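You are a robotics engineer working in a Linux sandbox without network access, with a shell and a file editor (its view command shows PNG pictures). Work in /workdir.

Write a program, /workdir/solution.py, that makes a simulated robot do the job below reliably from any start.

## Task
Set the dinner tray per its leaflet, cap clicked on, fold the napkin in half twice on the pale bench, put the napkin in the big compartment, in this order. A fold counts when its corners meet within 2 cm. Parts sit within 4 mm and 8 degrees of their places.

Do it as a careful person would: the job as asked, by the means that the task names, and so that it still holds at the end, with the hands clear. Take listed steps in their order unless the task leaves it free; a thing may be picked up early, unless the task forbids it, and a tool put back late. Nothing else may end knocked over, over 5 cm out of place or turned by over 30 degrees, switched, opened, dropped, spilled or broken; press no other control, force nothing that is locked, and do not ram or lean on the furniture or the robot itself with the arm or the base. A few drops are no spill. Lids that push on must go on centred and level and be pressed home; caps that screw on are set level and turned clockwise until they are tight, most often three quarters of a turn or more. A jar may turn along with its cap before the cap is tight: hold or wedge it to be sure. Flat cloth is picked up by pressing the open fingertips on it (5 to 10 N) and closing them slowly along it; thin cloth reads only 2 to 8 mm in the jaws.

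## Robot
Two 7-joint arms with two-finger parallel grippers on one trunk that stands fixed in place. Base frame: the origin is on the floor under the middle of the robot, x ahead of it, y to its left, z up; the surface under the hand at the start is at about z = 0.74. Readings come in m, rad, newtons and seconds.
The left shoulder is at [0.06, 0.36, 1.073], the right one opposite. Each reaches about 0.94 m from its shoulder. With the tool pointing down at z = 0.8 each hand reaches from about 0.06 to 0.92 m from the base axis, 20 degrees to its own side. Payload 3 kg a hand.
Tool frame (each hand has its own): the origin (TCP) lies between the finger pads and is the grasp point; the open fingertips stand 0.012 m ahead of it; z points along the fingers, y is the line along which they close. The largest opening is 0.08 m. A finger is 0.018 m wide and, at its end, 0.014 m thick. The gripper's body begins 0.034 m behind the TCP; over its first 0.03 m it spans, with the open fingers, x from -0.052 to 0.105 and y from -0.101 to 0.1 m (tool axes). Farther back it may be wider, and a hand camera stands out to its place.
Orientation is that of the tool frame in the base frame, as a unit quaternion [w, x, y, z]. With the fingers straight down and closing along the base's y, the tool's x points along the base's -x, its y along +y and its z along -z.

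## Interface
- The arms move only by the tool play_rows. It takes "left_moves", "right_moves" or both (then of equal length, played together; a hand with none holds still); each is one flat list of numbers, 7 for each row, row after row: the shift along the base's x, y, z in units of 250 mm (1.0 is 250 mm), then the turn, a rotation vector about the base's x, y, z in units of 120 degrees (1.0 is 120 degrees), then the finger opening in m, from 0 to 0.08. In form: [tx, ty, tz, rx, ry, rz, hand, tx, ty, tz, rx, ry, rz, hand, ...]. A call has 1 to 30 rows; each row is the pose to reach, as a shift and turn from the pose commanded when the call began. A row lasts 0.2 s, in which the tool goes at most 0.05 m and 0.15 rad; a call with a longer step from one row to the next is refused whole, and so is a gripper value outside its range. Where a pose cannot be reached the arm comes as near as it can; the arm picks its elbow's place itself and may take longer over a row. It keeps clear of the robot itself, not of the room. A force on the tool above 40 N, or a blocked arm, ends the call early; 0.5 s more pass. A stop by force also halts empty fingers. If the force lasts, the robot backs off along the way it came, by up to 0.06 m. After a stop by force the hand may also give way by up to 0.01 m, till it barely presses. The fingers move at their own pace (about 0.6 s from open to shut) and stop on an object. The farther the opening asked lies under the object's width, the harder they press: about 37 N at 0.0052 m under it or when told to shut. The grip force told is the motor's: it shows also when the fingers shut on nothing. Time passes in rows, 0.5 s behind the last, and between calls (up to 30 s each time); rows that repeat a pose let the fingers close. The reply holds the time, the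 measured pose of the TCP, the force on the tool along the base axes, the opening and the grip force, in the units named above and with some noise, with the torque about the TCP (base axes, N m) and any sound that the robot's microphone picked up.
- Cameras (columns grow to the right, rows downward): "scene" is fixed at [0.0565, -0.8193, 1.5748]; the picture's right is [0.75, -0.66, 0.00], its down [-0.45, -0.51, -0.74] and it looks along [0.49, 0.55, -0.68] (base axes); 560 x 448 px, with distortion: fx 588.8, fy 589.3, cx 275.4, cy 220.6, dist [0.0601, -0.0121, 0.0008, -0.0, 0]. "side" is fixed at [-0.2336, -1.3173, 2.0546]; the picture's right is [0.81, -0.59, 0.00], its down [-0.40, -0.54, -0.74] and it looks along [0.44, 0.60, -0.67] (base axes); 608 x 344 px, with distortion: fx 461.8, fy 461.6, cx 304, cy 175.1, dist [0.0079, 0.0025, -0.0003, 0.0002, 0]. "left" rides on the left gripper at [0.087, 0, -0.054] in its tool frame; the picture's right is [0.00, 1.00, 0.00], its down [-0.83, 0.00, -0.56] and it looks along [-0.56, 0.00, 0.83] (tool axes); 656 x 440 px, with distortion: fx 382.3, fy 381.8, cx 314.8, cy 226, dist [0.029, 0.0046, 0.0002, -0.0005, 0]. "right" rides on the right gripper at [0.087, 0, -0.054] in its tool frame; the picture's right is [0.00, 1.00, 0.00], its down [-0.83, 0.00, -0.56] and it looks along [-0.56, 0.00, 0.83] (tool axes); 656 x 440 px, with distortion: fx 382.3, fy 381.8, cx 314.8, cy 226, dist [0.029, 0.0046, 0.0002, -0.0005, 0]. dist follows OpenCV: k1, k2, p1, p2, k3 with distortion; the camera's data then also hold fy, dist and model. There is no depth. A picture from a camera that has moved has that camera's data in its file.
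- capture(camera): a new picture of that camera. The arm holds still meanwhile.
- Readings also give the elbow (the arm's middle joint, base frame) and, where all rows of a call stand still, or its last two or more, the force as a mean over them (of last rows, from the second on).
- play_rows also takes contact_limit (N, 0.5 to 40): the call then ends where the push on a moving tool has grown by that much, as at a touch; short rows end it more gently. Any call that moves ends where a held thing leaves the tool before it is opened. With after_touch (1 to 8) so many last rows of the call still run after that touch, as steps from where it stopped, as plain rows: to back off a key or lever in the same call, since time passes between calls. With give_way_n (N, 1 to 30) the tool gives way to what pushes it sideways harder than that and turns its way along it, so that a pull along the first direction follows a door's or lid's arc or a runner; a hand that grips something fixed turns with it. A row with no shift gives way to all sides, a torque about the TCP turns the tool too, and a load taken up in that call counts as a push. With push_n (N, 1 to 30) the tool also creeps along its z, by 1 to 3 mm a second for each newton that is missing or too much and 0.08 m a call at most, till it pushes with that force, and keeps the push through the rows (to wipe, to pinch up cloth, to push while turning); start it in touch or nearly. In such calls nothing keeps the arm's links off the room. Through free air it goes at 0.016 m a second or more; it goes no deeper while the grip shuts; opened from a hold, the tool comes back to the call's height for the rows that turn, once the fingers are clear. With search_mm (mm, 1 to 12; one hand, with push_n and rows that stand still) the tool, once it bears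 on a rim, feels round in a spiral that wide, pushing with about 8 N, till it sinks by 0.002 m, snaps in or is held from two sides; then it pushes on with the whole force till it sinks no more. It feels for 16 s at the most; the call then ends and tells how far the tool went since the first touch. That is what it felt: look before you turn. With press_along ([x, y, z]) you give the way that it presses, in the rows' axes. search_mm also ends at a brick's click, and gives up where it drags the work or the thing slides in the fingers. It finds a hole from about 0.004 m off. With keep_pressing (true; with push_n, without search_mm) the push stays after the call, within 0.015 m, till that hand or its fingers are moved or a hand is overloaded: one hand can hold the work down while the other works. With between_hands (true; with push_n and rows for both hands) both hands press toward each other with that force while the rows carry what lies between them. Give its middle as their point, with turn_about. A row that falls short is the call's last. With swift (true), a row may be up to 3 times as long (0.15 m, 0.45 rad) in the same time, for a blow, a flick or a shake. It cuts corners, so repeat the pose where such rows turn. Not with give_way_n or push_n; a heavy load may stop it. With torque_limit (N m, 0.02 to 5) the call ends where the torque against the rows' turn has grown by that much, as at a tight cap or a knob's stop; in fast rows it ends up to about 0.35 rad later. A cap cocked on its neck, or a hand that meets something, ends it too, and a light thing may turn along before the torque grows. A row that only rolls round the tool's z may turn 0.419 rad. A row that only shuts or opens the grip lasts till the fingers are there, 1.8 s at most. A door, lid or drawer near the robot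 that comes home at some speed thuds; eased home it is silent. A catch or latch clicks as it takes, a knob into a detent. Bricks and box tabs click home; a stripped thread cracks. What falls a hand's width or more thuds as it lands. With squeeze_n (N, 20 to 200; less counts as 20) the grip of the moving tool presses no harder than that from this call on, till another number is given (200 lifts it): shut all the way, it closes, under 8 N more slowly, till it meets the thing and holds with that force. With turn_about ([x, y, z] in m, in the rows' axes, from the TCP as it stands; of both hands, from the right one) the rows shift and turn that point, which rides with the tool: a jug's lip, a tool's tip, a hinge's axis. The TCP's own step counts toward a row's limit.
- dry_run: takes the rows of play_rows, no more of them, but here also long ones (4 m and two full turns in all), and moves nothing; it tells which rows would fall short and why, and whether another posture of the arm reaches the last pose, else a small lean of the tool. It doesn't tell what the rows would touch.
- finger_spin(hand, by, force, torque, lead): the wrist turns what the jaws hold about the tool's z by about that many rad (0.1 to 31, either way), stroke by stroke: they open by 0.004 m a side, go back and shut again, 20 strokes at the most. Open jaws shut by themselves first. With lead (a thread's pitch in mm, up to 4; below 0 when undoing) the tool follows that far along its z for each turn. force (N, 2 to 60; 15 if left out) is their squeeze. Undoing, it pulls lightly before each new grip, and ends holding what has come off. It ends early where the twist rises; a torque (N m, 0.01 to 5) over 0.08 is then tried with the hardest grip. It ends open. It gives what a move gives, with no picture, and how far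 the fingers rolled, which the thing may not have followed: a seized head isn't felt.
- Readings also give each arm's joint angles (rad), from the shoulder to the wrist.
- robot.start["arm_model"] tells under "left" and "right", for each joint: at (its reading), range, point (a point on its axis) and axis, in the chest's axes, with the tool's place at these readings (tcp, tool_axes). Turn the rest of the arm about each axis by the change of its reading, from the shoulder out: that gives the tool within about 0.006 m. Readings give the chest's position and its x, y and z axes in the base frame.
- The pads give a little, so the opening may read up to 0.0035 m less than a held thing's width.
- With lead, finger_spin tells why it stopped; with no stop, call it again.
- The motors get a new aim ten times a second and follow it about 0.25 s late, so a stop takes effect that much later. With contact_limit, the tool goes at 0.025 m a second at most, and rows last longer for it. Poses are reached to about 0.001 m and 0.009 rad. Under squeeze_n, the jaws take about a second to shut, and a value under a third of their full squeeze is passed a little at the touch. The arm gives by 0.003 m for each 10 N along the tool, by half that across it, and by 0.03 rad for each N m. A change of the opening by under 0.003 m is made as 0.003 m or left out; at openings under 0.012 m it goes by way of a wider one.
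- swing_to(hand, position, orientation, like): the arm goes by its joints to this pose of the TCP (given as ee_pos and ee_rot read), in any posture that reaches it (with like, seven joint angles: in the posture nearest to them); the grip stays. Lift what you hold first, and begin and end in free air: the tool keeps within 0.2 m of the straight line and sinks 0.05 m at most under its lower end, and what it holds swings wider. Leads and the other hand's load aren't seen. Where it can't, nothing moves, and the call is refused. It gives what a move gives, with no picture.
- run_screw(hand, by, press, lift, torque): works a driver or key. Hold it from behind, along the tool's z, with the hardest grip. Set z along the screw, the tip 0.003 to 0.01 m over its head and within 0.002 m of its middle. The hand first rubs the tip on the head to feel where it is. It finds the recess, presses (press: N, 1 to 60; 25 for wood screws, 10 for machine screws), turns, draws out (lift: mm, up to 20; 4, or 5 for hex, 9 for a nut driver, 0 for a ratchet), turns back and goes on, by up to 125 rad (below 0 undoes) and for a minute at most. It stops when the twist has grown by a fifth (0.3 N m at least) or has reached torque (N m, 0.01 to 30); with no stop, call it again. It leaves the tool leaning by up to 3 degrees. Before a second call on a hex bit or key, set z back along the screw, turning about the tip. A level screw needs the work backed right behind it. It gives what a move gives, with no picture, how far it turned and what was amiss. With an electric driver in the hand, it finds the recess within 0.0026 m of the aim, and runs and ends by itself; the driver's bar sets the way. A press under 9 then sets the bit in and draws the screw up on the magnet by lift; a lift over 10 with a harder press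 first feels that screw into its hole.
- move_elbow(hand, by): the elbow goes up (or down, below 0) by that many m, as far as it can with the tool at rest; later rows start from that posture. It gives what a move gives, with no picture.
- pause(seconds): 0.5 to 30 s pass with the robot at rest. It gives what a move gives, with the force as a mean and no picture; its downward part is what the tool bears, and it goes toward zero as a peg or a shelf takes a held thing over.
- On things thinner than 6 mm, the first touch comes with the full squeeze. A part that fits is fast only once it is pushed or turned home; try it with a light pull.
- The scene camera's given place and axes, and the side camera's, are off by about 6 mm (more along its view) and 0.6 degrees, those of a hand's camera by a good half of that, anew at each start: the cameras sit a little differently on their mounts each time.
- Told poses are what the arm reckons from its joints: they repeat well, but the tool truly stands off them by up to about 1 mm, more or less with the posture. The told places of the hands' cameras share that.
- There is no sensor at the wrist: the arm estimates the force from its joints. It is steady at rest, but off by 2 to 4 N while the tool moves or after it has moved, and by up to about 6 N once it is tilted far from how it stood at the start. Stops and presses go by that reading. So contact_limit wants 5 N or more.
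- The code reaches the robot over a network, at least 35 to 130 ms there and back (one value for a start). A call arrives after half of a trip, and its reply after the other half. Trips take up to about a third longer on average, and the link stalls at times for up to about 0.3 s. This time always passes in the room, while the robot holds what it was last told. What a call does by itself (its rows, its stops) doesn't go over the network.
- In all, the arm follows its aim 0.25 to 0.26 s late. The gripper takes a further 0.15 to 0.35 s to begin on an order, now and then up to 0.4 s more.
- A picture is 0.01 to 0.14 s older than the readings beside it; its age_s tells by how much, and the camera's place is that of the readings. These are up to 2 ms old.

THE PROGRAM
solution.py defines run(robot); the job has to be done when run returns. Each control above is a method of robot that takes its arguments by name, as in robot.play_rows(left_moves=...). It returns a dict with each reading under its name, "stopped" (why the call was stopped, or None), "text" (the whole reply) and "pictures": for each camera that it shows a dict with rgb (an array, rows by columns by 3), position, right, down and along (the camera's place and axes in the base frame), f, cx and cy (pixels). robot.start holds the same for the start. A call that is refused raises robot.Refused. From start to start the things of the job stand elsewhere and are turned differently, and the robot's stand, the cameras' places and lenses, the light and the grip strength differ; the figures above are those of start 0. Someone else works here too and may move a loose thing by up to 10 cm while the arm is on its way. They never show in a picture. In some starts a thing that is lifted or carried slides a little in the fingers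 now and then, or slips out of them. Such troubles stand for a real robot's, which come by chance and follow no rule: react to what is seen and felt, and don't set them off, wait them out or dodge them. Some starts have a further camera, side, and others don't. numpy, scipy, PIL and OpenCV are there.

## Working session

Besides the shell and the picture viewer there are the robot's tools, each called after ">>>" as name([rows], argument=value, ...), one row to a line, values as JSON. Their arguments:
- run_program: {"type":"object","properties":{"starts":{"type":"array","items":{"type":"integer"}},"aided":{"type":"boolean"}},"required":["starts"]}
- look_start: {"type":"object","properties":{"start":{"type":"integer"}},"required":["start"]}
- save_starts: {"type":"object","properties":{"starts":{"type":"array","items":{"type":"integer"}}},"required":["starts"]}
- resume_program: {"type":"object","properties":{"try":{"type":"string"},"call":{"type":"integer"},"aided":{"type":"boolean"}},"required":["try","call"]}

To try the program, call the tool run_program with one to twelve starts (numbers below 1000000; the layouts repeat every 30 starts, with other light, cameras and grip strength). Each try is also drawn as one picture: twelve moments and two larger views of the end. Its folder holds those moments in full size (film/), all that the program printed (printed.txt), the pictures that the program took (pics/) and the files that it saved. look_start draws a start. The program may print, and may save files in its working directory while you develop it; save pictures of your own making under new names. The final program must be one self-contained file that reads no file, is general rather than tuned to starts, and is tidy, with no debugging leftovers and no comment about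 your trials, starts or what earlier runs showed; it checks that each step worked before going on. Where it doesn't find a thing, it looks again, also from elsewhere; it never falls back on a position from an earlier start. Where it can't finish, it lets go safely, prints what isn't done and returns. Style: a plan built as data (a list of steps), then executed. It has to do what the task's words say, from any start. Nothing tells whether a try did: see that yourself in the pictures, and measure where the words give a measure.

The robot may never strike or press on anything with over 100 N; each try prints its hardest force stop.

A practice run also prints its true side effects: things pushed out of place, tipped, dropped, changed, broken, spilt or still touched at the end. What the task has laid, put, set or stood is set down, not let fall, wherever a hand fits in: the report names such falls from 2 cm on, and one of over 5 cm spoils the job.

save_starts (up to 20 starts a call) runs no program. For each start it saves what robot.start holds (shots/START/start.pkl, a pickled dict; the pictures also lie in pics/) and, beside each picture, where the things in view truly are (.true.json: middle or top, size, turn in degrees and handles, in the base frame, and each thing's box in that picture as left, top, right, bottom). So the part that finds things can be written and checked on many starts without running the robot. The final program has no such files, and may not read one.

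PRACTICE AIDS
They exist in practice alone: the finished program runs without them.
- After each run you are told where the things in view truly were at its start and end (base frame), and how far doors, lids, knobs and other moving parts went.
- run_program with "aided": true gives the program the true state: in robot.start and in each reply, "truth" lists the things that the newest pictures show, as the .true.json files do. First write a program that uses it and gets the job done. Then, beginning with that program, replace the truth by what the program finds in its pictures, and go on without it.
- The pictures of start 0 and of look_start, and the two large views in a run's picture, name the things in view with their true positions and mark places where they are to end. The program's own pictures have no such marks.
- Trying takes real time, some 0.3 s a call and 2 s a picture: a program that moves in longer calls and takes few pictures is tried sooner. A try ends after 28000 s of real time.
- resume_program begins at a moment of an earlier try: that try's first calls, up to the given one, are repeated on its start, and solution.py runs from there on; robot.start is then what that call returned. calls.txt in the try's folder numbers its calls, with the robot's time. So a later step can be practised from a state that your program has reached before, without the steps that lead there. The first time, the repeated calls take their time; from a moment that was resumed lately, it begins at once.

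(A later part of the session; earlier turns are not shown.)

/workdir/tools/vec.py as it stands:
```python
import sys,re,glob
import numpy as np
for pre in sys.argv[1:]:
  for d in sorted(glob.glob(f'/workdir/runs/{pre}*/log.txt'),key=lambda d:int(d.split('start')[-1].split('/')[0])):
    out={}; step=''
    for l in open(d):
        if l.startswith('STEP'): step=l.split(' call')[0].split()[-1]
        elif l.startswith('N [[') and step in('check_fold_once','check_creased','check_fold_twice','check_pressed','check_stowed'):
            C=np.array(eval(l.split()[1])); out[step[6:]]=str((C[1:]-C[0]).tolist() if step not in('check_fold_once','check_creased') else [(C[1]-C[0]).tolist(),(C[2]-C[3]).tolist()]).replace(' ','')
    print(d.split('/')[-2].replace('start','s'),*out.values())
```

>>> run_program(starts=[122,123,124,125,126,127,129,132,134,137,139,140], aided=true)

```text
start 122: the program ran to its end; ended at 769 s after 330 calls; force stops 0; side effects: none; picture: runs/115_start122/film.png
truly, at the start (base frame, m): tea cup middle [0.449, 0.182, 0.78], turned -95.0 degrees; dipping dish middle [0.442, 0.1, 0.757], turned -95.0 degrees; vinegar flask middle [0.435, 0.024, 0.779], turned -95.0 degrees; tea cup lid middle [0.523, 0.135, 0.758], turned -95.0 degrees; walnut chopstick middle [0.353, 0.11, 0.759], turned -95.0 degrees; walnut chopstick middle [0.387, 0.107, 0.759], turned -95.0 degrees; flask cap middle [0.515, 0.045, 0.754], turned -95.0 degrees; napkin middle [0.672, 0.265, 0.757], its own corners [[0.613, 0.327, 0.741], [0.594, 0.187, 0.741], [0.751, 0.199, 0.741], [0.734, 0.344, 0.741]], 25% lying open; pale bench top [0.696, -0.25, 0.74], turned -90.0 degrees; big compartment top [0.576, -0.525, 0.745], turned -90.0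 degrees; dinner tray leaflet middle [0.768, -0.142, 0.873], turned -82.0 degrees; grey prep tray middle [0.445, 0.102, 0.748], turned -95.0 degrees; dinner tray middle [0.521, -0.525, 0.748], turned -90.0 degrees; bamboo peg middle [0.597, 0.525, 0.791], turned -90.0 degrees; bamboo peg middle [0.553, 0.525, 0.791], turned -90.0 degrees; bamboo peg middle [0.509, 0.525, 0.791], turned -90.0 degrees
truly, at the end (base frame, m): tea cup middle [0.429, -0.45, 0.781], turned -96.0 degrees; dipping dish middle [0.429, -0.526, 0.758], turned -134.0 degrees; vinegar flask middle [0.43, -0.6, 0.78], turned -95.0 degrees; tea cup lid middle [0.43, -0.451, 0.825], turned -106.0 degrees; walnut chopstick middle [0.367, -0.524, 0.757], turned -90.0 degrees; walnut chopstick middle [0.38, -0.524, 0.757], turned -90.0 degrees; flask cap middle [0.43, -0.6, 0.816], turned -87.0 degrees; napkin middle [0.577, -0.539, 0.75], its own corners [[0.504, -0.459, 0.747], [0.508, -0.466, 0.746], [0.518, -0.447, 0.754], [0.518, -0.445, 0.748]], 28% lying open; pale bench top [0.696, -0.25, 0.74], turned -90.0 degrees; big compartment top [0.577, -0.525, 0.745], turned -90.0 degrees; dinner tray middle [0.522, -0.526, 0.748], turned -90.0 degrees; bamboo peg middle [0.465, 0.525, 0.791], turned -90.0 degrees; bamboo peg middle [0.509, 0.525, 0.791], turned -90.0 degrees; bamboo peg middle [0.465, 0.57, 0.791], turned -90.0 degrees; bamboo peg middle [0.553, 0.525, 0.791], turned -90.0 degrees; bamboo peg middle [0.509, 0.57, 0.791], turned -90.0 degrees

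start 123: the program ran to its end; ended at 630 s after 264 calls; force stops 0; side effects: none; picture: runs/115_start123/film.png
truly, at the start (base frame, m): tea cup middle [0.434, 0.193, 0.78], turned -90.0 degrees; dipping dish middle [0.434, 0.111, 0.757], turned -90.0 degrees; vinegar flask middle [0.433, 0.035, 0.779], turned -90.0 degrees; tea cup lid middle [0.512, 0.152, 0.758], turned -90.0 degrees; walnut chopstick middle [0.345, 0.113, 0.759], turned -90.0 degrees; walnut chopstick middle [0.379, 0.113, 0.759], turned -90.0 degrees; flask cap middle [0.511, 0.062, 0.754], turned -90.0 degrees; napkin middle [0.672, 0.265, 0.757], its own corners [[0.613, 0.327, 0.741], [0.594, 0.187, 0.741], [0.751, 0.199, 0.741], [0.734, 0.344, 0.741]], 25% lying open; pale bench top [0.696, -0.25, 0.74], turned -90.0 degrees; big compartment top [0.576, -0.525, 0.745], turned -90.0 degrees; grey prep tray middle [0.437, 0.113, 0.748], turned -90.0 degrees; dinner tray leaflet middle [0.826, -0.26, 0.873], turned -95.0 degrees; bamboo peg middle [0.509, 0.525, 0.791], turned -90.0 degrees; bamboo peg middle [0.465, 0.525, 0.791], turned -90.0 degrees; bamboo peg middle [0.553, 0.525, 0.791], turned -90.0 degrees; bamboo peg middle [0.597, 0.525, 0.791], turned -90.0 degrees
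truly, at the end (base frame, m): tea cup middle [0.428, -0.451, 0.781], turned -89.0 degrees; dipping dish middle [0.429, -0.524, 0.758], turned -50.0 degrees; vinegar flask middle [0.427, -0.599, 0.78], turned -51.0 degrees; tea cup lid middle [0.428, -0.451, 0.825], turned -90.0 degrees; walnut chopstick middle [0.366, -0.523, 0.757], turned -90.0 degrees; walnut chopstick middle [0.378, -0.522, 0.757], turned -90.0 degrees; flask cap middle [0.427, -0.599, 0.816], turned -25.0 degrees; napkin middle [0.583, -0.529, 0.75], its own corners [[0.522, -0.433, 0.748], [0.525, -0.441, 0.747], [0.529, -0.441, 0.756], [0.522, -0.44, 0.755]], 27% lying open; pale bench top [0.696, -0.25, 0.74], turned -90.0 degrees; big compartment top [0.576, -0.525, 0.745], turned -90.0 degrees; dinner tray middle [0.521, -0.525, 0.748], turned -90.0 degrees; bamboo peg middle [0.465, 0.525, 0.791], turned -90.0 degrees; bamboo peg middle [0.509, 0.525, 0.791], turned -90.0 degrees; bamboo peg middle [0.465, 0.57, 0.791], turned -90.0 degrees; bamboo peg middle [0.553, 0.525, 0.791], turned -90.0 degrees; bamboo peg middle [0.509, 0.57, 0.791], turned -90.0 degrees

start 124: the program ran to its end; ended at 681 s after 272 calls; force stops 0; side effects: none; picture: runs/115_start124/film.png
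truly, at the start (base frame, m): tea cup middle [0.45, 0.17, 0.78], turned -92.0 degrees; dipping dish middle [0.447, 0.088, 0.757], turned -92.0 degrees; vinegar flask middle [0.444, 0.012, 0.779], turned -92.0 degrees; tea cup lid middle [0.526, 0.127, 0.758], turned -92.0 degrees; walnut chopstick middle [0.358, 0.093, 0.759], turned -92.0 degrees; walnut chopstick middle [0.392, 0.092, 0.759], turned -92.0 degrees; flask cap middle [0.523, 0.037, 0.754], turned -92.0 degrees; napkin middle [0.672, 0.265, 0.757], its own corners [[0.613, 0.327, 0.741], [0.594, 0.187, 0.741], [0.751, 0.199, 0.741], [0.734, 0.344, 0.741]], 25% lying open; pale bench top [0.696, -0.25, 0.74], turned -90.0 degrees; big compartment top [0.576, -0.525, 0.745], turned -90.0 degrees; dinner tray leaflet middle [0.847, -0.306, 0.873], turned -97.0 degrees; bamboo peg middle [0.553, 0.525, 0.791], turned -90.0 degrees; bamboo peg middle [0.597, 0.525, 0.791], turned -90.0 degrees; bamboo peg middle [0.509, 0.525, 0.791], turned -90.0 degrees; grey prep tray middle [0.45, 0.09, 0.748], turned -92.0 degrees; bamboo peg middle [0.553, 0.57, 0.791], turned -90.0 degrees
truly, at the end (base frame, m): tea cup middle [0.429, -0.451, 0.781], turned -92.0 degrees; dipping dish middle [0.429, -0.524, 0.758], turned -132.0 degrees; vinegar flask middle [0.43, -0.6, 0.78], turned -93.0 degrees; tea cup lid middle [0.429, -0.451, 0.825], turned -92.0 degrees; walnut chopstick middle [0.368, -0.525, 0.757], turned -90.0 degrees; walnut chopstick middle [0.379, -0.525, 0.757], turned -90.0 degrees; flask cap middle [0.43, -0.6, 0.816], turned -87.0 degrees; napkin middle [0.575, -0.535, 0.751], its own corners [[0.493, -0.465, 0.748], [0.497, -0.473, 0.746], [0.503, -0.455, 0.754], [0.497, -0.454, 0.746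]], 26% lying open; pale bench top [0.696, -0.25, 0.74], turned -90.0 degrees; big compartment top [0.576, -0.525, 0.745], turned -90.0 degrees; dinner tray middle [0.521, -0.525, 0.748], turned -90.0 degrees; dinner tray leaflet middle [0.847, -0.306, 0.873], turned -97.0 degrees

start 125: the program ran to its end; ended at 758 s after 326 calls; force stops 0; side effects: none; picture: runs/115_start125/film.png
truly, at the start (base frame, m): tea cup middle [0.445, 0.169, 0.78], turned -91.0 degrees; dipping dish middle [0.443, 0.087, 0.757], turned -91.0 degrees; vinegar flask middle [0.442, 0.011, 0.779], turned -91.0 degrees; tea cup lid middle [0.522, 0.128, 0.758], turned -91.0 degrees; walnut chopstick middle [0.355, 0.09, 0.759], turned -91.0 degrees; walnut chopstick middle [0.389, 0.09, 0.759], turned -91.0 degrees; flask cap middle [0.521, 0.038, 0.754], turned -91.0 degrees; napkin middle [0.672, 0.265, 0.757], its own corners [[0.613, 0.327, 0.741], [0.594, 0.187, 0.741], [0.751, 0.199, 0.741], [0.734, 0.344, 0.741]], 25% lying open; pale bench top [0.696, -0.25, 0.74], turned -90.0 degrees; big compartment top [0.576, -0.525, 0.745], turned -90.0 degrees; grey prep tray middle [0.447, 0.089, 0.748], turned -91.0 degrees; bamboo peg middle [0.553, 0.525, 0.791], turned -90.0 degrees; bamboo peg middle [0.597, 0.525, 0.791], turned -90.0 degrees; bamboo peg middle [0.509, 0.525, 0.791], turned -90.0 degrees; bamboo peg middle [0.465, 0.525, 0.791], turned -90.0 degrees; dinner tray leaflet middle [0.857, -0.282, 0.873], turned -105.0 degrees
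truly, at the end (base frame, m): tea cup middle [0.428, -0.45, 0.781], turned 10.0 degrees; dipping dish middle [0.429, -0.525, 0.758], turned -51.0 degrees; vinegar flask middle [0.429, -0.6, 0.78], turned -92.0 degrees; tea cup lid middle [0.428, -0.45, 0.825], turned -91.0 degrees; walnut chopstick middle [0.366, -0.524, 0.757], turned -90.0 degrees; walnut chopstick middle [0.378, -0.526, 0.757], turned -90.0 degrees; flask cap middle [0.429, -0.6, 0.816], turned -27.0 degrees; napkin middle [0.574, -0.536, 0.75], its own corners [[0.498, -0.46, 0.746], [0.503, -0.465, 0.746], [0.507, -0.452, 0.749], [0.502, -0.45, 0.749]], 27% lying open; pale bench top [0.696, -0.25, 0.74], turned -90.0 degrees; big compartment top [0.576, -0.525, 0.745], turned -90.0 degrees; dinner tray middle [0.521, -0.525, 0.748], turned -90.0 degrees; bamboo peg middle [0.465, 0.525, 0.791], turned -90.0 degrees; bamboo peg middle [0.509, 0.525, 0.791], turned -90.0 degrees; bamboo peg middle [0.465, 0.57, 0.791], turned -90.0 degrees; bamboo peg middle [0.553, 0.525, 0.791], turned -90.0 degrees; bamboo peg middle [0.509, 0.57, 0.791], turned -90.0 degrees

start 126: the program ran to its end; ended at 612 s after 272 calls; force stops 0; side effects: none; picture: runs/115_start126/film.png
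truly, at the start (base frame, m): tea cup middle [0.442, 0.18, 0.78], turned -86.0 degrees; dipping dish middle [0.449, 0.098, 0.757], turned -86.0 degrees; vinegar flask middle [0.455, 0.022, 0.779], turned -86.0 degrees; tea cup lid middle [0.523, 0.146, 0.758], turned -86.0 degrees; walnut chopstick middle [0.36, 0.093, 0.759], turned -86.0 degrees; walnut chopstick middle [0.394, 0.096, 0.759], turned -86.0 degrees; flask cap middle [0.53, 0.057, 0.754], turned -86.0 degrees; napkin middle [0.672, 0.265, 0.757], its own corners [[0.613, 0.327, 0.741], [0.594, 0.187, 0.741], [0.751, 0.199, 0.741], [0.734, 0.344, 0.741]], 25% lying open; pale bench top [0.696, -0.25, 0.74], turned -90.0 degrees; big compartment top [0.576, -0.525, 0.745], turned -90.0 degrees; dinner tray leaflet middle [0.823, -0.16, 0.873], turned -88.0 degrees; grey prep tray middle [0.451, 0.1, 0.748], turned -86.0 degrees; bamboo peg middle [0.597, 0.525, 0.791], turned -90.0 degrees; bamboo peg middle [0.553, 0.525, 0.791], turned -90.0 degrees; bamboo peg middle [0.509, 0.525, 0.791], turned -90.0 degrees; dinner tray middle [0.521, -0.525, 0.748], turned -90.0 degrees
truly, at the end (base frame, m): tea cup middle [0.427, -0.45, 0.781], turned -86.0 degrees; dipping dish middle [0.429, -0.525, 0.758], turned -50.0 degrees; vinegar flask middle [0.429, -0.599, 0.78], turned -85.0 degrees; tea cup lid middle [0.427, -0.45, 0.825], turned -85.0 degrees; walnut chopstick middle [0.367, -0.526, 0.757], turned -90.0 degrees; walnut chopstick middle [0.378, -0.524, 0.757], turned -90.0 degrees; flask cap middle [0.429, -0.599, 0.816], turned -26.0 degrees; napkin middle [0.577, -0.537, 0.752], its own corners [[0.502, -0.46, 0.747], [0.507, -0.466, 0.746], [0.51, -0.454, 0.75], [0.505, -0.452, 0.75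]], 25% lying open; pale bench top [0.696, -0.25, 0.74], turned -90.0 degrees; big compartment top [0.576, -0.525, 0.745], turned -90.0 degrees; dinner tray middle [0.521, -0.525, 0.748], turned -90.0 degrees; bamboo peg middle [0.465, 0.525, 0.791], turned -90.0 degrees; bamboo peg middle [0.509, 0.525, 0.791], turned -90.0 degrees; bamboo peg middle [0.465, 0.57, 0.791], turned -90.0 degrees; bamboo peg middle [0.553, 0.525, 0.791], turned -90.0 degrees; bamboo peg middle [0.509, 0.57, 0.791], turned -90.0 degrees

start 127: the program ran to its end; ended at 440 s after 208 calls; force stops 0; side effects: none; picture: runs/115_start127/film.png
truly, at the start (base frame, m): tea cup middle [0.453, 0.169, 0.78], turned -91.0 degrees; dipping dish middle [0.451, 0.087, 0.757], turned -91.0 degrees; vinegar flask middle [0.449, 0.011, 0.779], turned -91.0 degrees; tea cup lid middle [0.53, 0.127, 0.758], turned -91.0 degrees; walnut chopstick middle [0.362, 0.091, 0.759], turned -91.0 degrees; walnut chopstick middle [0.396, 0.09, 0.759], turned -91.0 degrees; flask cap middle [0.528, 0.037, 0.754], turned -91.0 degrees; napkin middle [0.672, 0.265, 0.757], its own corners [[0.613, 0.327, 0.741], [0.594, 0.187, 0.741], [0.751, 0.199, 0.741], [0.734, 0.344, 0.741]], 25% lying open; pale bench top [0.696, -0.25, 0.74], turned -90.0 degrees; big compartment top [0.576, -0.525, 0.745], turned -90.0 degrees; dinner tray leaflet middle [0.846, -0.253, 0.873], turned -84.0 degrees; grey prep tray middle [0.454, 0.089, 0.748], turned -91.0 degrees; dinner tray middle [0.521, -0.525, 0.748], turned -90.0 degrees; bamboo peg middle [0.597, 0.525, 0.791], turned -90.0 degrees; chopstick cup middle [0.686, 0.548, 0.79], turned -90.0 degrees; bamboo peg middle [0.509,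 0.525, 0.791], turned -90.0 degrees
truly, at the end (base frame, m): tea cup middle [0.429, -0.449, 0.781], turned -91.0 degrees; dipping dish middle [0.43, -0.526, 0.758], turned -45.0 degrees; vinegar flask middle [0.43, -0.6, 0.78], turned -92.0 degrees; tea cup lid middle [0.429, -0.449, 0.825], turned -95.0 degrees; walnut chopstick middle [0.364, -0.006, 0.757], turned -91.0 degrees; walnut chopstick middle [0.38, -0.526, 0.757], turned -90.0 degrees; flask cap middle [0.43, -0.6, 0.816], turned -26.0 degrees; napkin middle [0.672, 0.265, 0.757], its own corners [[0.613, 0.327, 0.741], [0.594, 0.187, 0.741], [0.751, 0.199, 0.741], [0.734, 0.344, 0.741]], 25% lying open; pale bench top [0.696, -0.25, 0.74], turned -90.0 degrees; big compartment top [0.577, -0.525, 0.745], turned -90.0 degrees; dinner tray middle [0.522, -0.525, 0.748], turned -90.0 degrees; bamboo peg middle [0.509, 0.57, 0.791], turned -90.0 degrees; bamboo peg middle [0.553, 0.57, 0.791], turned -90.0 degrees; bamboo peg middle [0.597, 0.525, 0.791], turned -90.0 degrees; bamboo peg middle [0.597, 0.57, 0.791], turned -90.0 degrees; peg block middle [0.531, 0.548, 0.749], turned -90.0 degrees

start 129: the program ran to its end; ended at 611 s after 261 calls; force stops 0; side effects: none; picture: runs/115_start129/film.png
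truly, at the start (base frame, m): tea cup middle [0.429, 0.186, 0.78], turned -89.0 degrees; dipping dish middle [0.43, 0.104, 0.757], turned -89.0 degrees; vinegar flask middle [0.431, 0.028, 0.779], turned -89.0 degrees; tea cup lid middle [0.507, 0.147, 0.758], turned -89.0 degrees; walnut chopstick middle [0.341, 0.105, 0.759], turned -89.0 degrees; walnut chopstick middle [0.375, 0.105, 0.759], turned -89.0 degrees; flask cap middle [0.508, 0.057, 0.754], turned -89.0 degrees; napkin middle [0.672, 0.265, 0.757], its own corners [[0.613, 0.327, 0.741], [0.594, 0.187, 0.741], [0.751, 0.199, 0.741], [0.734, 0.344, 0.741]], 25% lying open; pale bench top [0.696, -0.25, 0.74], turned -90.0 degrees; big compartment top [0.576, -0.525, 0.745], turned -90.0 degrees; grey prep tray middle [0.433, 0.106, 0.748], turned -89.0 degrees; bamboo peg middle [0.553, 0.525, 0.791], turned -90.0 degrees; bamboo peg middle [0.597, 0.525, 0.791], turned -90.0 degrees; bamboo peg middle [0.509, 0.525, 0.791], turned -90.0 degrees; bamboo peg middle [0.465, 0.525, 0.791], turned -90.0 degrees; bamboo peg middle [0.553, 0.57, 0.791], turned -90.0 degrees
truly, at the end (base frame, m): tea cup middle [0.429, -0.449, 0.781], turned -89.0 degrees; dipping dish middle [0.429, -0.524, 0.758], turned -45.0 degrees; vinegar flask middle [0.428, -0.599, 0.78], turned -88.0 degrees; tea cup lid middle [0.43, -0.449, 0.825], turned -90.0 degrees; walnut chopstick middle [0.367, -0.524, 0.757], turned -90.0 degrees; walnut chopstick middle [0.378, -0.523, 0.757], turned -90.0 degrees; flask cap middle [0.428, -0.599, 0.816], turned -15.0 degrees; napkin middle [0.573, -0.538, 0.75], its own corners [[0.498, -0.456, 0.751], [0.504, -0.459, 0.748], [0.5, -0.466, 0.758], [0.497, -0.463, 0.751]],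 26% lying open; pale bench top [0.696, -0.25, 0.74], turned -90.0 degrees; big compartment top [0.576, -0.525, 0.745], turned -90.0 degrees; dinner tray middle [0.521, -0.525, 0.748], turned -90.0 degrees; bamboo peg middle [0.465, 0.525, 0.791], turned -90.0 degrees; bamboo peg middle [0.509, 0.525, 0.791], turned -90.0 degrees; bamboo peg middle [0.465, 0.57, 0.791], turned -90.0 degrees; bamboo peg middle [0.553, 0.525, 0.791], turned -90.0 degrees; bamboo peg middle [0.509, 0.57, 0.791], turned -90.0 degrees

start 132: the program ran to its end; ended at 638 s after 264 calls; force stops 0; side effects: none; picture: runs/115_start132/film.png
truly, at the start (base frame, m): tea cup middle [0.441, 0.177, 0.78], turned -93.0 degrees; dipping dish middle [0.438, 0.095, 0.757], turned -93.0 degrees; vinegar flask middle [0.434, 0.019, 0.779], turned -93.0 degrees; tea cup lid middle [0.517, 0.133, 0.758], turned -93.0 degrees; walnut chopstick middle [0.349, 0.101, 0.759], turned -93.0 degrees; walnut chopstick middle [0.383, 0.1, 0.759], turned -93.0 degrees; flask cap middle [0.513, 0.044, 0.754], turned -93.0 degrees; napkin middle [0.672, 0.265, 0.757], its own corners [[0.613, 0.327, 0.741], [0.594, 0.187, 0.741], [0.751, 0.199, 0.741], [0.734, 0.344, 0.741]], 25% lying open; pale bench top [0.696, -0.25, 0.74], turned -90.0 degrees; big compartment top [0.576, -0.525, 0.745], turned -90.0 degrees; dinner tray leaflet middle [0.748, -0.129, 0.873], turned -89.0 degrees; bamboo peg middle [0.597, 0.525, 0.791], turned -90.0 degrees; bamboo peg middle [0.553, 0.525, 0.791], turned -90.0 degrees; bamboo peg middle [0.509, 0.525, 0.791], turned -90.0 degrees; chopstick cup middle [0.686, 0.548, 0.79], turned -90.0 degrees; grey prep tray middle [0.441, 0.097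, 0.748], turned -93.0 degrees
truly, at the end (base frame, m): tea cup middle [0.431, -0.451, 0.781], turned -92.0 degrees; dipping dish middle [0.43, -0.526, 0.758], turned -47.0 degrees; vinegar flask middle [0.431, -0.599, 0.78], turned -94.0 degrees; tea cup lid middle [0.43, -0.451, 0.825], turned -93.0 degrees; walnut chopstick middle [0.371, -0.524, 0.757], turned -90.0 degrees; walnut chopstick middle [0.383, -0.525, 0.757], turned -90.0 degrees; flask cap middle [0.431, -0.599, 0.816], turned -165.0 degrees; napkin middle [0.489, -0.146, 0.743], its own corners [[0.415, -0.067, 0.741], [0.418, -0.077, 0.741], [0.439, -0.05, 0.745], [0.437, -0.045, 0.746]], 29% lying open; pale bench top [0.696, -0.25, 0.74], turned -90.0 degrees; big compartment top [0.578, -0.525, 0.745], turned -90.0 degrees; dinner tray leaflet middle [0.748, -0.129, 0.873], turned -89.0 degrees; bamboo peg middle [0.465, 0.525, 0.791], turned -90.0 degrees; bamboo peg middle [0.509, 0.525, 0.791], turned -90.0 degrees; bamboo peg middle [0.553, 0.525, 0.791], turned -90.0 degrees; bamboo peg middle [0.553, 0.57, 0.791], turned -90.0 degrees; bamboo peg middle [0.597, 0.525, 0.791], turned -90.0 degrees

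start 134: the program ran to its end; ended at 799 s after 399 calls; force stops 0; side effects: none; picture: runs/115_start134/film.png
truly, at the start (base frame, m): tea cup middle [0.455, 0.173, 0.78], turned -91.0 degrees; dipping dish middle [0.453, 0.091, 0.757], turned -91.0 degrees; vinegar flask middle [0.451, 0.015, 0.779], turned -91.0 degrees; tea cup lid middle [0.532, 0.131, 0.758], turned -91.0 degrees; walnut chopstick middle [0.364, 0.095, 0.759], turned -91.0 degrees; walnut chopstick middle [0.398, 0.094, 0.759], turned -91.0 degrees; flask cap middle [0.53, 0.041, 0.754], turned -91.0 degrees; napkin middle [0.672, 0.265, 0.757], its own corners [[0.613, 0.327, 0.741], [0.594, 0.187, 0.741], [0.751, 0.199, 0.741], [0.734, 0.344, 0.741]], 25% lying open; pale bench top [0.696, -0.25, 0.74], turned -90.0 degrees; big compartment top [0.576, -0.525, 0.745], turned -90.0 degrees; dinner tray leaflet middle [0.82, -0.353, 0.873], turned -93.0 degrees; grey prep tray middle [0.456, 0.093, 0.748], turned -91.0 degrees; bamboo peg middle [0.509, 0.525, 0.791], turned -90.0 degrees; bamboo peg middle [0.553, 0.525, 0.791], turned -90.0 degrees; bamboo peg middle [0.465, 0.525, 0.791], turned -90.0 degrees; bamboo peg middle [0.597, 0.525, 0.791], turned -90.0 degrees
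truly, at the end (base frame, m): tea cup middle [0.429, -0.45, 0.781], turned -92.0 degrees; dipping dish middle [0.428, -0.525, 0.758], turned -127.0 degrees; vinegar flask middle [0.428, -0.599, 0.78], turned -92.0 degrees; tea cup lid middle [0.429, -0.451, 0.825], turned -92.0 degrees; walnut chopstick middle [0.369, -0.525, 0.757], turned -90.0 degrees; walnut chopstick middle [0.377, -0.204, 0.743], turned -90.0 degrees; flask cap middle [0.428, -0.599, 0.816], turned -27.0 degrees; napkin middle [0.672, 0.265, 0.757], its own corners [[0.613, 0.327, 0.741], [0.594, 0.187, 0.741], [0.751, 0.199, 0.741], [0.734, 0.344, 0.741]], 25% lying open; pale bench top [0.696, -0.25, 0.74], turned -90.0 degrees; big compartment top [0.576, -0.525, 0.745], turned -90.0 degrees; dinner tray middle [0.521, -0.525, 0.748], turned -90.0 degrees; bamboo peg middle [0.465, 0.525, 0.791], turned -90.0 degrees; bamboo peg middle [0.509, 0.525, 0.791], turned -90.0 degrees; bamboo peg middle [0.465, 0.57, 0.791], turned -90.0 degrees; bamboo peg middle [0.553, 0.525, 0.791], turned -90.0 degrees; bamboo peg middle [0.509, 0.57, 0.791], turned -90.0 degrees

start 137: the program ran to its end; ended at 608 s after 261 calls; force stops 0; side effects: none; picture: runs/115_start137/film.png
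truly, at the start (base frame, m): tea cup middle [0.431, 0.166, 0.78], turned -90.0 degrees; dipping dish middle [0.432, 0.084, 0.757], turned -90.0 degrees; vinegar flask middle [0.432, 0.008, 0.779], turned -90.0 degrees; tea cup lid middle [0.509, 0.127, 0.758], turned -90.0 degrees; walnut chopstick middle [0.343, 0.086, 0.759], turned -90.0 degrees; walnut chopstick middle [0.377, 0.086, 0.759], turned -90.0 degrees; flask cap middle [0.51, 0.037, 0.754], turned -90.0 degrees; napkin middle [0.672, 0.264, 0.757], its own corners [[0.613, 0.327, 0.741], [0.594, 0.187, 0.741], [0.751, 0.198, 0.741], [0.734, 0.344, 0.741]], 25% lying open; pale bench top [0.696, -0.25, 0.74], turned -90.0 degrees; big compartment top [0.576, -0.525, 0.745], turned -90.0 degrees; dinner tray leaflet middle [0.77, -0.17, 0.873], turned -93.0 degrees; grey prep tray middle [0.435, 0.086, 0.748], turned -90.0 degrees; bamboo peg middle [0.597, 0.525, 0.791], turned -90.0 degrees; bamboo peg middle [0.553, 0.525, 0.791], turned -90.0 degrees; bamboo peg middle [0.509, 0.525, 0.791], turned -90.0 degrees; bamboo peg middle [0.465, 0.525, 0.791], turned -90.0 degrees
truly, at the end (base frame, m): tea cup middle [0.43, -0.45, 0.781], turned -91.0 degrees; dipping dish middle [0.43, -0.525, 0.758], turned -48.0 degrees; vinegar flask middle [0.43, -0.601, 0.78], turned -90.0 degrees; tea cup lid middle [0.43, -0.45, 0.825], turned -90.0 degrees; walnut chopstick middle [0.37, -0.526, 0.757], turned -91.0 degrees; walnut chopstick middle [0.381, -0.525, 0.757], turned -90.0 degrees; flask cap middle [0.43, -0.601, 0.816], turned -23.0 degrees; napkin middle [0.577, -0.53, 0.749], its own corners [[0.509, -0.444, 0.746], [0.514, -0.454, 0.746], [0.523, -0.437, 0.748], [0.515, -0.433, 0.749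]], 28% lying open; pale bench top [0.696, -0.25, 0.74], turned -90.0 degrees; big compartment top [0.577, -0.525, 0.745], turned -90.0 degrees; dinner tray middle [0.522, -0.525, 0.748], turned -90.0 degrees; bamboo peg middle [0.465, 0.525, 0.791], turned -90.0 degrees; bamboo peg middle [0.509, 0.525, 0.791], turned -90.0 degrees; bamboo peg middle [0.465, 0.57, 0.791], turned -90.0 degrees; bamboo peg middle [0.553, 0.525, 0.791], turned -90.0 degrees; bamboo peg middle [0.509, 0.57, 0.791], turned -90.0 degrees

start 139: the program ran to its end; ended at 1197 s after 538 calls; force stops 1, the hardest at 40 N; side effects: none; picture: runs/115_start139/film.png
truly, at the start (base frame, m): tea cup middle [0.458, 0.182, 0.78], turned -92.0 degrees; dipping dish middle [0.455, 0.1, 0.757], turned -92.0 degrees; vinegar flask middle [0.452, 0.024, 0.779], turned -92.0 degrees; tea cup lid middle [0.534, 0.139, 0.758], turned -92.0 degrees; walnut chopstick middle [0.366, 0.106, 0.759], turned -92.0 degrees; walnut chopstick middle [0.4, 0.104, 0.759], turned -92.0 degrees; flask cap middle [0.531, 0.049, 0.754], turned -92.0 degrees; napkin middle [0.672, 0.265, 0.757], its own corners [[0.613, 0.327, 0.741], [0.594, 0.187, 0.741], [0.751, 0.199, 0.741], [0.734, 0.344, 0.741]], 25% lying open; pale bench top [0.696, -0.25, 0.74], turned -90.0 degrees; big compartment top [0.576, -0.525, 0.745], turned -90.0 degrees; grey prep tray middle [0.458, 0.102, 0.748], turned -92.0 degrees; dinner tray leaflet middle [0.872, -0.261, 0.873], turned -102.0 degrees; bamboo peg middle [0.509, 0.525, 0.791], turned -90.0 degrees; bamboo peg middle [0.553, 0.525, 0.791], turned -90.0 degrees; bamboo peg middle [0.465, 0.525, 0.791], turned -90.0 degrees; bamboo peg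 middle [0.597, 0.525, 0.791], turned -90.0 degrees
truly, at the end (base frame, m): tea cup middle [0.432, -0.45, 0.781], turned 163.0 degrees; dipping dish middle [0.43, -0.525, 0.758], turned -147.0 degrees; vinegar flask middle [0.431, -0.599, 0.78], turned -87.0 degrees; tea cup lid middle [0.432, -0.449, 0.825], turned -94.0 degrees; walnut chopstick middle [0.37, -0.523, 0.757], turned -90.0 degrees; walnut chopstick middle [0.382, -0.525, 0.757], turned -90.0 degrees; flask cap middle [0.431, -0.599, 0.816], turned -155.0 degrees; napkin middle [0.578, -0.539, 0.752], its own corners [[0.498, -0.465, 0.748], [0.505, -0.471, 0.747], [0.5, -0.462, 0.753], [0.497, -0.464, 0.754]], 26% lying open; pale bench top [0.696, -0.25, 0.74], turned -90.0 degrees; big compartment top [0.578, -0.525, 0.745], turned -90.0 degrees; dinner tray middle [0.523, -0.525, 0.748], turned -90.0 degrees; bamboo peg middle [0.465, 0.525, 0.791], turned -90.0 degrees; bamboo peg middle [0.509, 0.525, 0.791], turned -90.0 degrees; bamboo peg middle [0.465, 0.57, 0.791], turned -90.0 degrees; bamboo peg middle [0.553, 0.525, 0.791], turned -90.0 degrees; bamboo peg middle [0.509, 0.57, 0.791], turned -90.0 degrees

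start 140: the program ran to its end; ended at 784 s after 341 calls; force stops 0; side effects: none; picture: runs/115_start140/film.png
truly, at the start (base frame, m): tea cup middle [0.495, 0.222, 0.78], turned -86.0 degrees; dipping dish middle [0.5, 0.14, 0.757], turned -86.0 degrees; vinegar flask middle [0.505, 0.064, 0.779], turned -86.0 degrees; tea cup lid middle [0.576, 0.187, 0.758], turned -86.0 degrees; walnut chopstick middle [0.411, 0.137, 0.759], turned -86.0 degrees; walnut chopstick middle [0.445, 0.139, 0.759], turned -86.0 degrees; flask cap middle [0.581, 0.097, 0.754], turned -86.0 degrees; napkin middle [0.722, 0.315, 0.757], its own corners [[0.663, 0.377, 0.741], [0.644, 0.237, 0.741], [0.801, 0.249, 0.741], [0.784, 0.394, 0.741]], 25% lying open; pale bench top [0.746, -0.2, 0.74], turned -90.0 degrees; big compartment top [0.626, -0.475, 0.745], turned -90.0 degrees; grey prep tray middle [0.503, 0.142, 0.748], turned -86.0 degrees; dinner tray leaflet middle [0.927, -0.195, 0.873], turned -108.0 degrees; bamboo peg middle [0.603, 0.575, 0.791], turned -90.0 degrees; bamboo peg middle [0.559, 0.575, 0.791], turned -90.0 degrees; bamboo peg middle [0.647, 0.575, 0.791], turned -90.0 degrees; dinner tray middle [0.571, -0.475, 0.748], turned -90.0 degrees
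truly, at the end (base frame, m): tea cup middle [0.481, -0.399, 0.781], turned -86.0 degrees; dipping dish middle [0.482, -0.474, 0.758], turned -168.0 degrees; vinegar flask middle [0.482, -0.549, 0.78], turned -86.0 degrees; tea cup lid middle [0.481, -0.399, 0.825], turned -83.0 degrees; walnut chopstick middle [0.422, -0.474, 0.757], turned -90.0 degrees; walnut chopstick middle [0.434, -0.474, 0.757], turned -90.0 degrees; flask cap middle [0.482, -0.549, 0.816], turned -33.0 degrees; napkin middle [0.629, -0.483, 0.751], its own corners [[0.547, -0.409, 0.746], [0.552, -0.415, 0.746], [0.558, -0.404, 0.751], [0.556, -0.402, 0.748]], 25% lying open; pale bench top [0.746, -0.2, 0.74], turned -90.0 degrees; big compartment top [0.629, -0.474, 0.745], turned -90.0 degrees; dinner tray middle [0.574, -0.474, 0.748], turned -90.0 degrees; bamboo peg middle [0.515, 0.575, 0.791], turned -90.0 degrees; bamboo peg middle [0.559, 0.575, 0.791], turned -90.0 degrees; bamboo peg middle [0.515, 0.62, 0.791], turned -90.0 degrees; bamboo peg middle [0.603, 0.575, 0.791], turned -90.0 degrees; bamboo peg middle [0.559, 0.62, 0.791], turned -90.0 degrees
```

```bash
cd /workdir; python3 tools/sum.py 115 | cut -c1-700; python3 tools/vec.py 115; python3 tools/ly.py 115; python3 tools/scoops.py 115
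```

```text
115_s122 !fill_seat:the tea cup lid does not go into its seat; !fill_seat:stopped in row 12 (right hand): the held thing left the tool; sp 0.9/.84; sm 0.99/.93; HANG; sm 1.0/.95; F1 11,10; F2 28; pr 28; END 23
115_s123 sp 0.95/.89; sm 0.99/.94; F1 12,5; F2 14; pr 12; END 13
115_s124 sp 0.95/.90; sm 1.0/.94; F1 13,6; F2 22; pr 21; END 21
115_s125 !fill_seat:the tea cup does not go into its seat; !fill_seat:stopped in row 6 (right hand): the held thing left the tool;; sp 0.94/.88; sm 1.0/.94; F1 10,8; F2 19; pr 18; END 15
115_s126 sp 0.96/.90; sm 1.0/.94; F1 9,7; F2 17; pr 16; END 15
115_s127 !fill_seat:stopped in row 8 (right hand): the held thing left the tool;; !fill_seat:the fingers met something beside the chopstick; !fill_seat:the fingers met something beside the chopstick; !fill_seat:the fingers met something beside the chopstick; !fill_seat:the fingers met something beside the chopstick; !fill_seat:the fingers met something beside the chopstick; !check_seat:lay the second chopstick in the slot; spread the napkin on 
115_s129 sp 0.95/.88; sm 1.0/.94; F1 12,7; F2 17; pr 14; END 13
115_s132 sp 0.94/.89; sm 0.99/.94; F1 15,10; F2 37; pr 38; pr 38; !check_pressed:press the fold flat; put the napkin in the big compartme
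115_s134 !fill_seat:stopped in row 1 (right hand): the held thing left the tool;; !fill_seat:the chopstick does not show from close by; !fill_seat:the chopstick does not show from close by; !fill_seat:the chopstick is nowhere to be seen; !check_seat:lay the first chopstick in the slot; spread the napkin on t
115_s137 sp 0.9/.84; sm 0.99/.94; F1 17,12; F2 28; pr 27; END 21
115_s139 !<lambda>:a tray is nowhere to be seen; !fill_seat:the tea cup lid does not go into its seat; !fill_seat:the vinegar flask does not show from close by; !fill_seat:the flask cap does not show from close by; !fill_seat:the flask cap does not show from close by; sp 0.92/.86; sm 0.96/.90; HANG; sm 1.0/.95; sm 1.0/.94; HANG; sm 1.0/.95; F1 13,7; F2 19; pr 18; END 13
115_s140 !fill_seat:stopped in row 6 (right hand): the held thing left the tool;; !fill_seat:the vinegar flask does not go into its seat; sp 0.92/.86; sm 0.98/.91; HANG; sm 1.0/.95; F1 10,6; F2 19; pr 18; END 14
115_s122 [[6,-9,-2],[6,-8,-1]] [[6,-9,-1],[16,9,7],[15,17,2]] [[6,-9,-1],[16,10,6],[16,17,2]] [[4,-7,-1],[14,12,7],[14,14,1]]
115_s123 [[4,-11,-2],[2,-5,-1]] [[3,-10,-2],[5,-5,10],[1,-3,10]] [[4,-9,-2],[5,-4,7],[1,-2,7]] [[3,-8,-1],[7,-8,8],[0,-7,7]]
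115_s124 [[2,-12,-3],[3,-5,-1]] [[3,-10,-4],[13,6,8],[6,9,-4]] [[3,-9,-1],[12,8,7],[6,11,-1]] [[4,-8,-2],[10,10,6],[4,11,-2]]
115_s125 [[5,-8,-2],[4,-7,-1]] [[4,-8,0],[8,3,10],[5,9,9]] [[4,-8,0],[8,3,7],[5,9,6]] [[5,-5,0],[9,8,3],[4,10,3]]
115_s126 [[5,-8,-1],[4,-6,-1]] [[4,-9,-1],[7,3,5],[4,7,5]] [[4,-9,-1],[7,3,3],[4,7,2]] [[5,-6,-1],[8,6,3],[3,8,3]]
115_s127
115_s129 [[4,-9,-7],[2,-7,-1]] [[4,-9,-4],[3,-12,11],[0,-8,0]] [[4,-9,-4],[3,-11,8],[0,-6,0]] [[6,-3,-3],[2,-10,7],[-1,-7,0]]
115_s132 [[9,-12,0],[4,-9,-1]] [[3,-11,0],[24,15,4],[21,21,4]] [[3,-10,0],[24,17,4],[22,22,5]]
115_s134
115_s137 [[8,-15,-4],[7,-10,-1]] [[4,-15,0],[13,6,4],[7,13,4]] [[5,-14,0],[13,6,3],[7,13,4]] [[5,-10,0],[14,7,2],[6,11,3]]
115_s139 [[5,-12,-1],[5,-5,-2]] [[6,-9,-1],[6,5,7],[2,7,8]] [[5,-10,-1],[5,4,7],[1,6,6]] [[7,-6,-1],[2,3,5],[-1,1,6]]
115_s140 [[4,-9,0],[3,-5,-1]] [[5,-8,0],[14,5,9],[12,9,5]] [[5,-8,0],[12,5,8],[11,9,4]] [[5,-6,0],[11,5,5],[9,7,2]]
_s122 1 yaw 0.2 c3-h0 [ 4 16] h1-h0 [-67 -4] c3-h2 [ 1 17] c0 swerve 25 free-c0 [2 2] err [2 2] h3-h2 [-41 30] h3-c0 [ 58 -13] c3-h3 [-36 28] c3-c0 [15 17]
_s123 1 yaw 0.0 c3-h0 [ 8 13] h1-h0 [-67 -6] c3-h2 [ 2 17] c0 swerve 15 free-c0 [-7 3] err [-1 5] h3-h2 [-51 17] h3-c0 [ 46 -16] c3-h3 [-38 13] c3-c0 [ 1 -3]
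_s124 1 yaw 0.4 c3-h0 [ 7 13] h1-h0 [-66 -6] c3-h2 [0 6] c0 swerve 25 free-c0 [ 0 -4] err [ 6 -1] h3-h2 [-45 26] h3-c0 [ 49 -16] c3-h3 [-38 25] c3-c0 [6 9]
_s125 1 yaw -0.2 c3-h0 [ 7 12] h1-h0 [-66 -6] c3-h2 [ 2 16] c0 swerve 26 free-c0 [-5 0] err [2 6] h3-h2 [-46 26] h3-c0 [ 47 -18] c3-h3 [-35 23] c3-c0 [5 9]
_s126 1 yaw 0.2 c3-h0 [ 7 13] h1-h0 [-67 -4] c3-h2 [ 2 13] c0 swerve 23 free-c0 [1 2] err [4 2] h3-h2 [-45 27] h3-c0 [ 50 -13] c3-h3 [-38 20] c3-c0 [4 7]
_s129 1 yaw 0.4 c3-h0 [ 8 13] h1-h0 [-68 -8] c3-h2 [1 3] c0 swerve 12 free-c0 [-9 3] err [-4 6] h3-h2 [-49 10] h3-c0 [ 48 -20] c3-h3 [-36 18] c3-c0 [ 0 -8]
_s132 1 yaw 0.2 c3-h0 [ 6 15] h1-h0 [-65 -4] c3-h2 [ 1 16] c0 swerve 25 free-c0 [1 0] err [3 0] h3-h2 [-40 32] h3-c0 [ 53 -12] c3-h3 [-22 32] c3-c0 [21 21]
_s137 1 yaw -0.2 c3-h0 [ 6 13] h1-h0 [-68 -5] c3-h2 [ 0 14] c0 swerve 25 free-c0 [ 1 -2] err [5 1] h3-h2 [-40 29] h3-c0 [ 52 -15] c3-h3 [-44 25] c3-c0 [ 7 13]
_s139 1 yaw -0.4 c3-h0 [ 6 13] h1-h0 [-67 -2] c3-h2 [ 1 13] c0 swerve 20 free-c0 [1 2] err [9 3] h3-h2 [-46 26] h3-c0 [ 48 -12] c3-h3 [-34 17] c3-c0 [2 7]
_s140 1 yaw -0.4 c3-h0 [ 6 12] h1-h0 [-68 -8] c3-h2 [ 1 16] c0 swerve 16 free-c0 [ 3 -2] err [2 1] h3-h2 [-42 19] h3-c0 [ 54 -16] c3-h3 [-34 13] c3-c0 [12 9]
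115 0.044, 14, (1.5, 3.2), 0.047  | 22:ok(4,12) 23:ok(3,3) 24:up(3,8) 25:ok(4,13) 26:ok(4,11) 29:up(4,3) 32:ok(5,11) 37:ok(3,3) 39:ok(3,4) 40:ok(3,3)
```

```bash
cd /workdir; ls; ls src tools dev; wc -l src/*.py; cat dev/x.py; cat tools/build.sh
```

```text
dev
pics
runs
shots
solution.py
src
start0
tools
variant
view
dev:
__pycache__
base.py
ce.py
cf.py
cl.py
close.pkl
cw.py
dbg.py
harness.py
kin.py
mounts.pkl
pipe.py
sticks.pkl
t1.py
t2.py
t3.py
x.py

src:
a_base.py
b_arms.py
c_view.py
d_things.py
e_parts.py
f_job.py
g_tray.py
h_cloth.py
i_fold.py
z_plan.py

tools:
P.sh
at.py
build.sh
c0.py
c1.py
cl.sh
crop.py
gaps.py
hem.py
land.py
legs.py
log.sh
ly.py
montage.py
moved.py
nap.sh
pics.sh
rec.py
recs.py
rel.py
scene.py
scoops.py
show.py
sum.py
sum.sh
vec.py
zoom.py
   90 src/a_base.py
  144 src/b_arms.py
  197 src/c_view.py
   89 src/d_things.py
  162 src/e_parts.py
  150 src/f_job.py
  361 src/g_tray.py
   77 src/h_cloth.py
  362 src/i_fold.py
   45 src/z_plan.py
 1677 total
spy('iron',lambda r,*a: snap('iron','left'))
spy('hang_over',lambda r,*a: print('HANG'))
_g=Arms.go
def _go(self,*poses,**k):
    _g(self,*poses,**k)
    if sys._getframe(1).f_code.co_name=='fold_twice' and len(poses)==4 and not k: snap('released','left')
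Arms.go=_go
#!/bin/bash
# build.sh [dev harness file]: concatenates src into solution.py
cd /workdir; cat src/[a-z]_*.py > solution.py
[ -n "$1" ] && cat dev/harness.py "$@" >> solution.py
python3 -m pyflakes solution.py 2>/dev/null; python3 -c "import ast;ast.parse(open('solution.py').read())"
```

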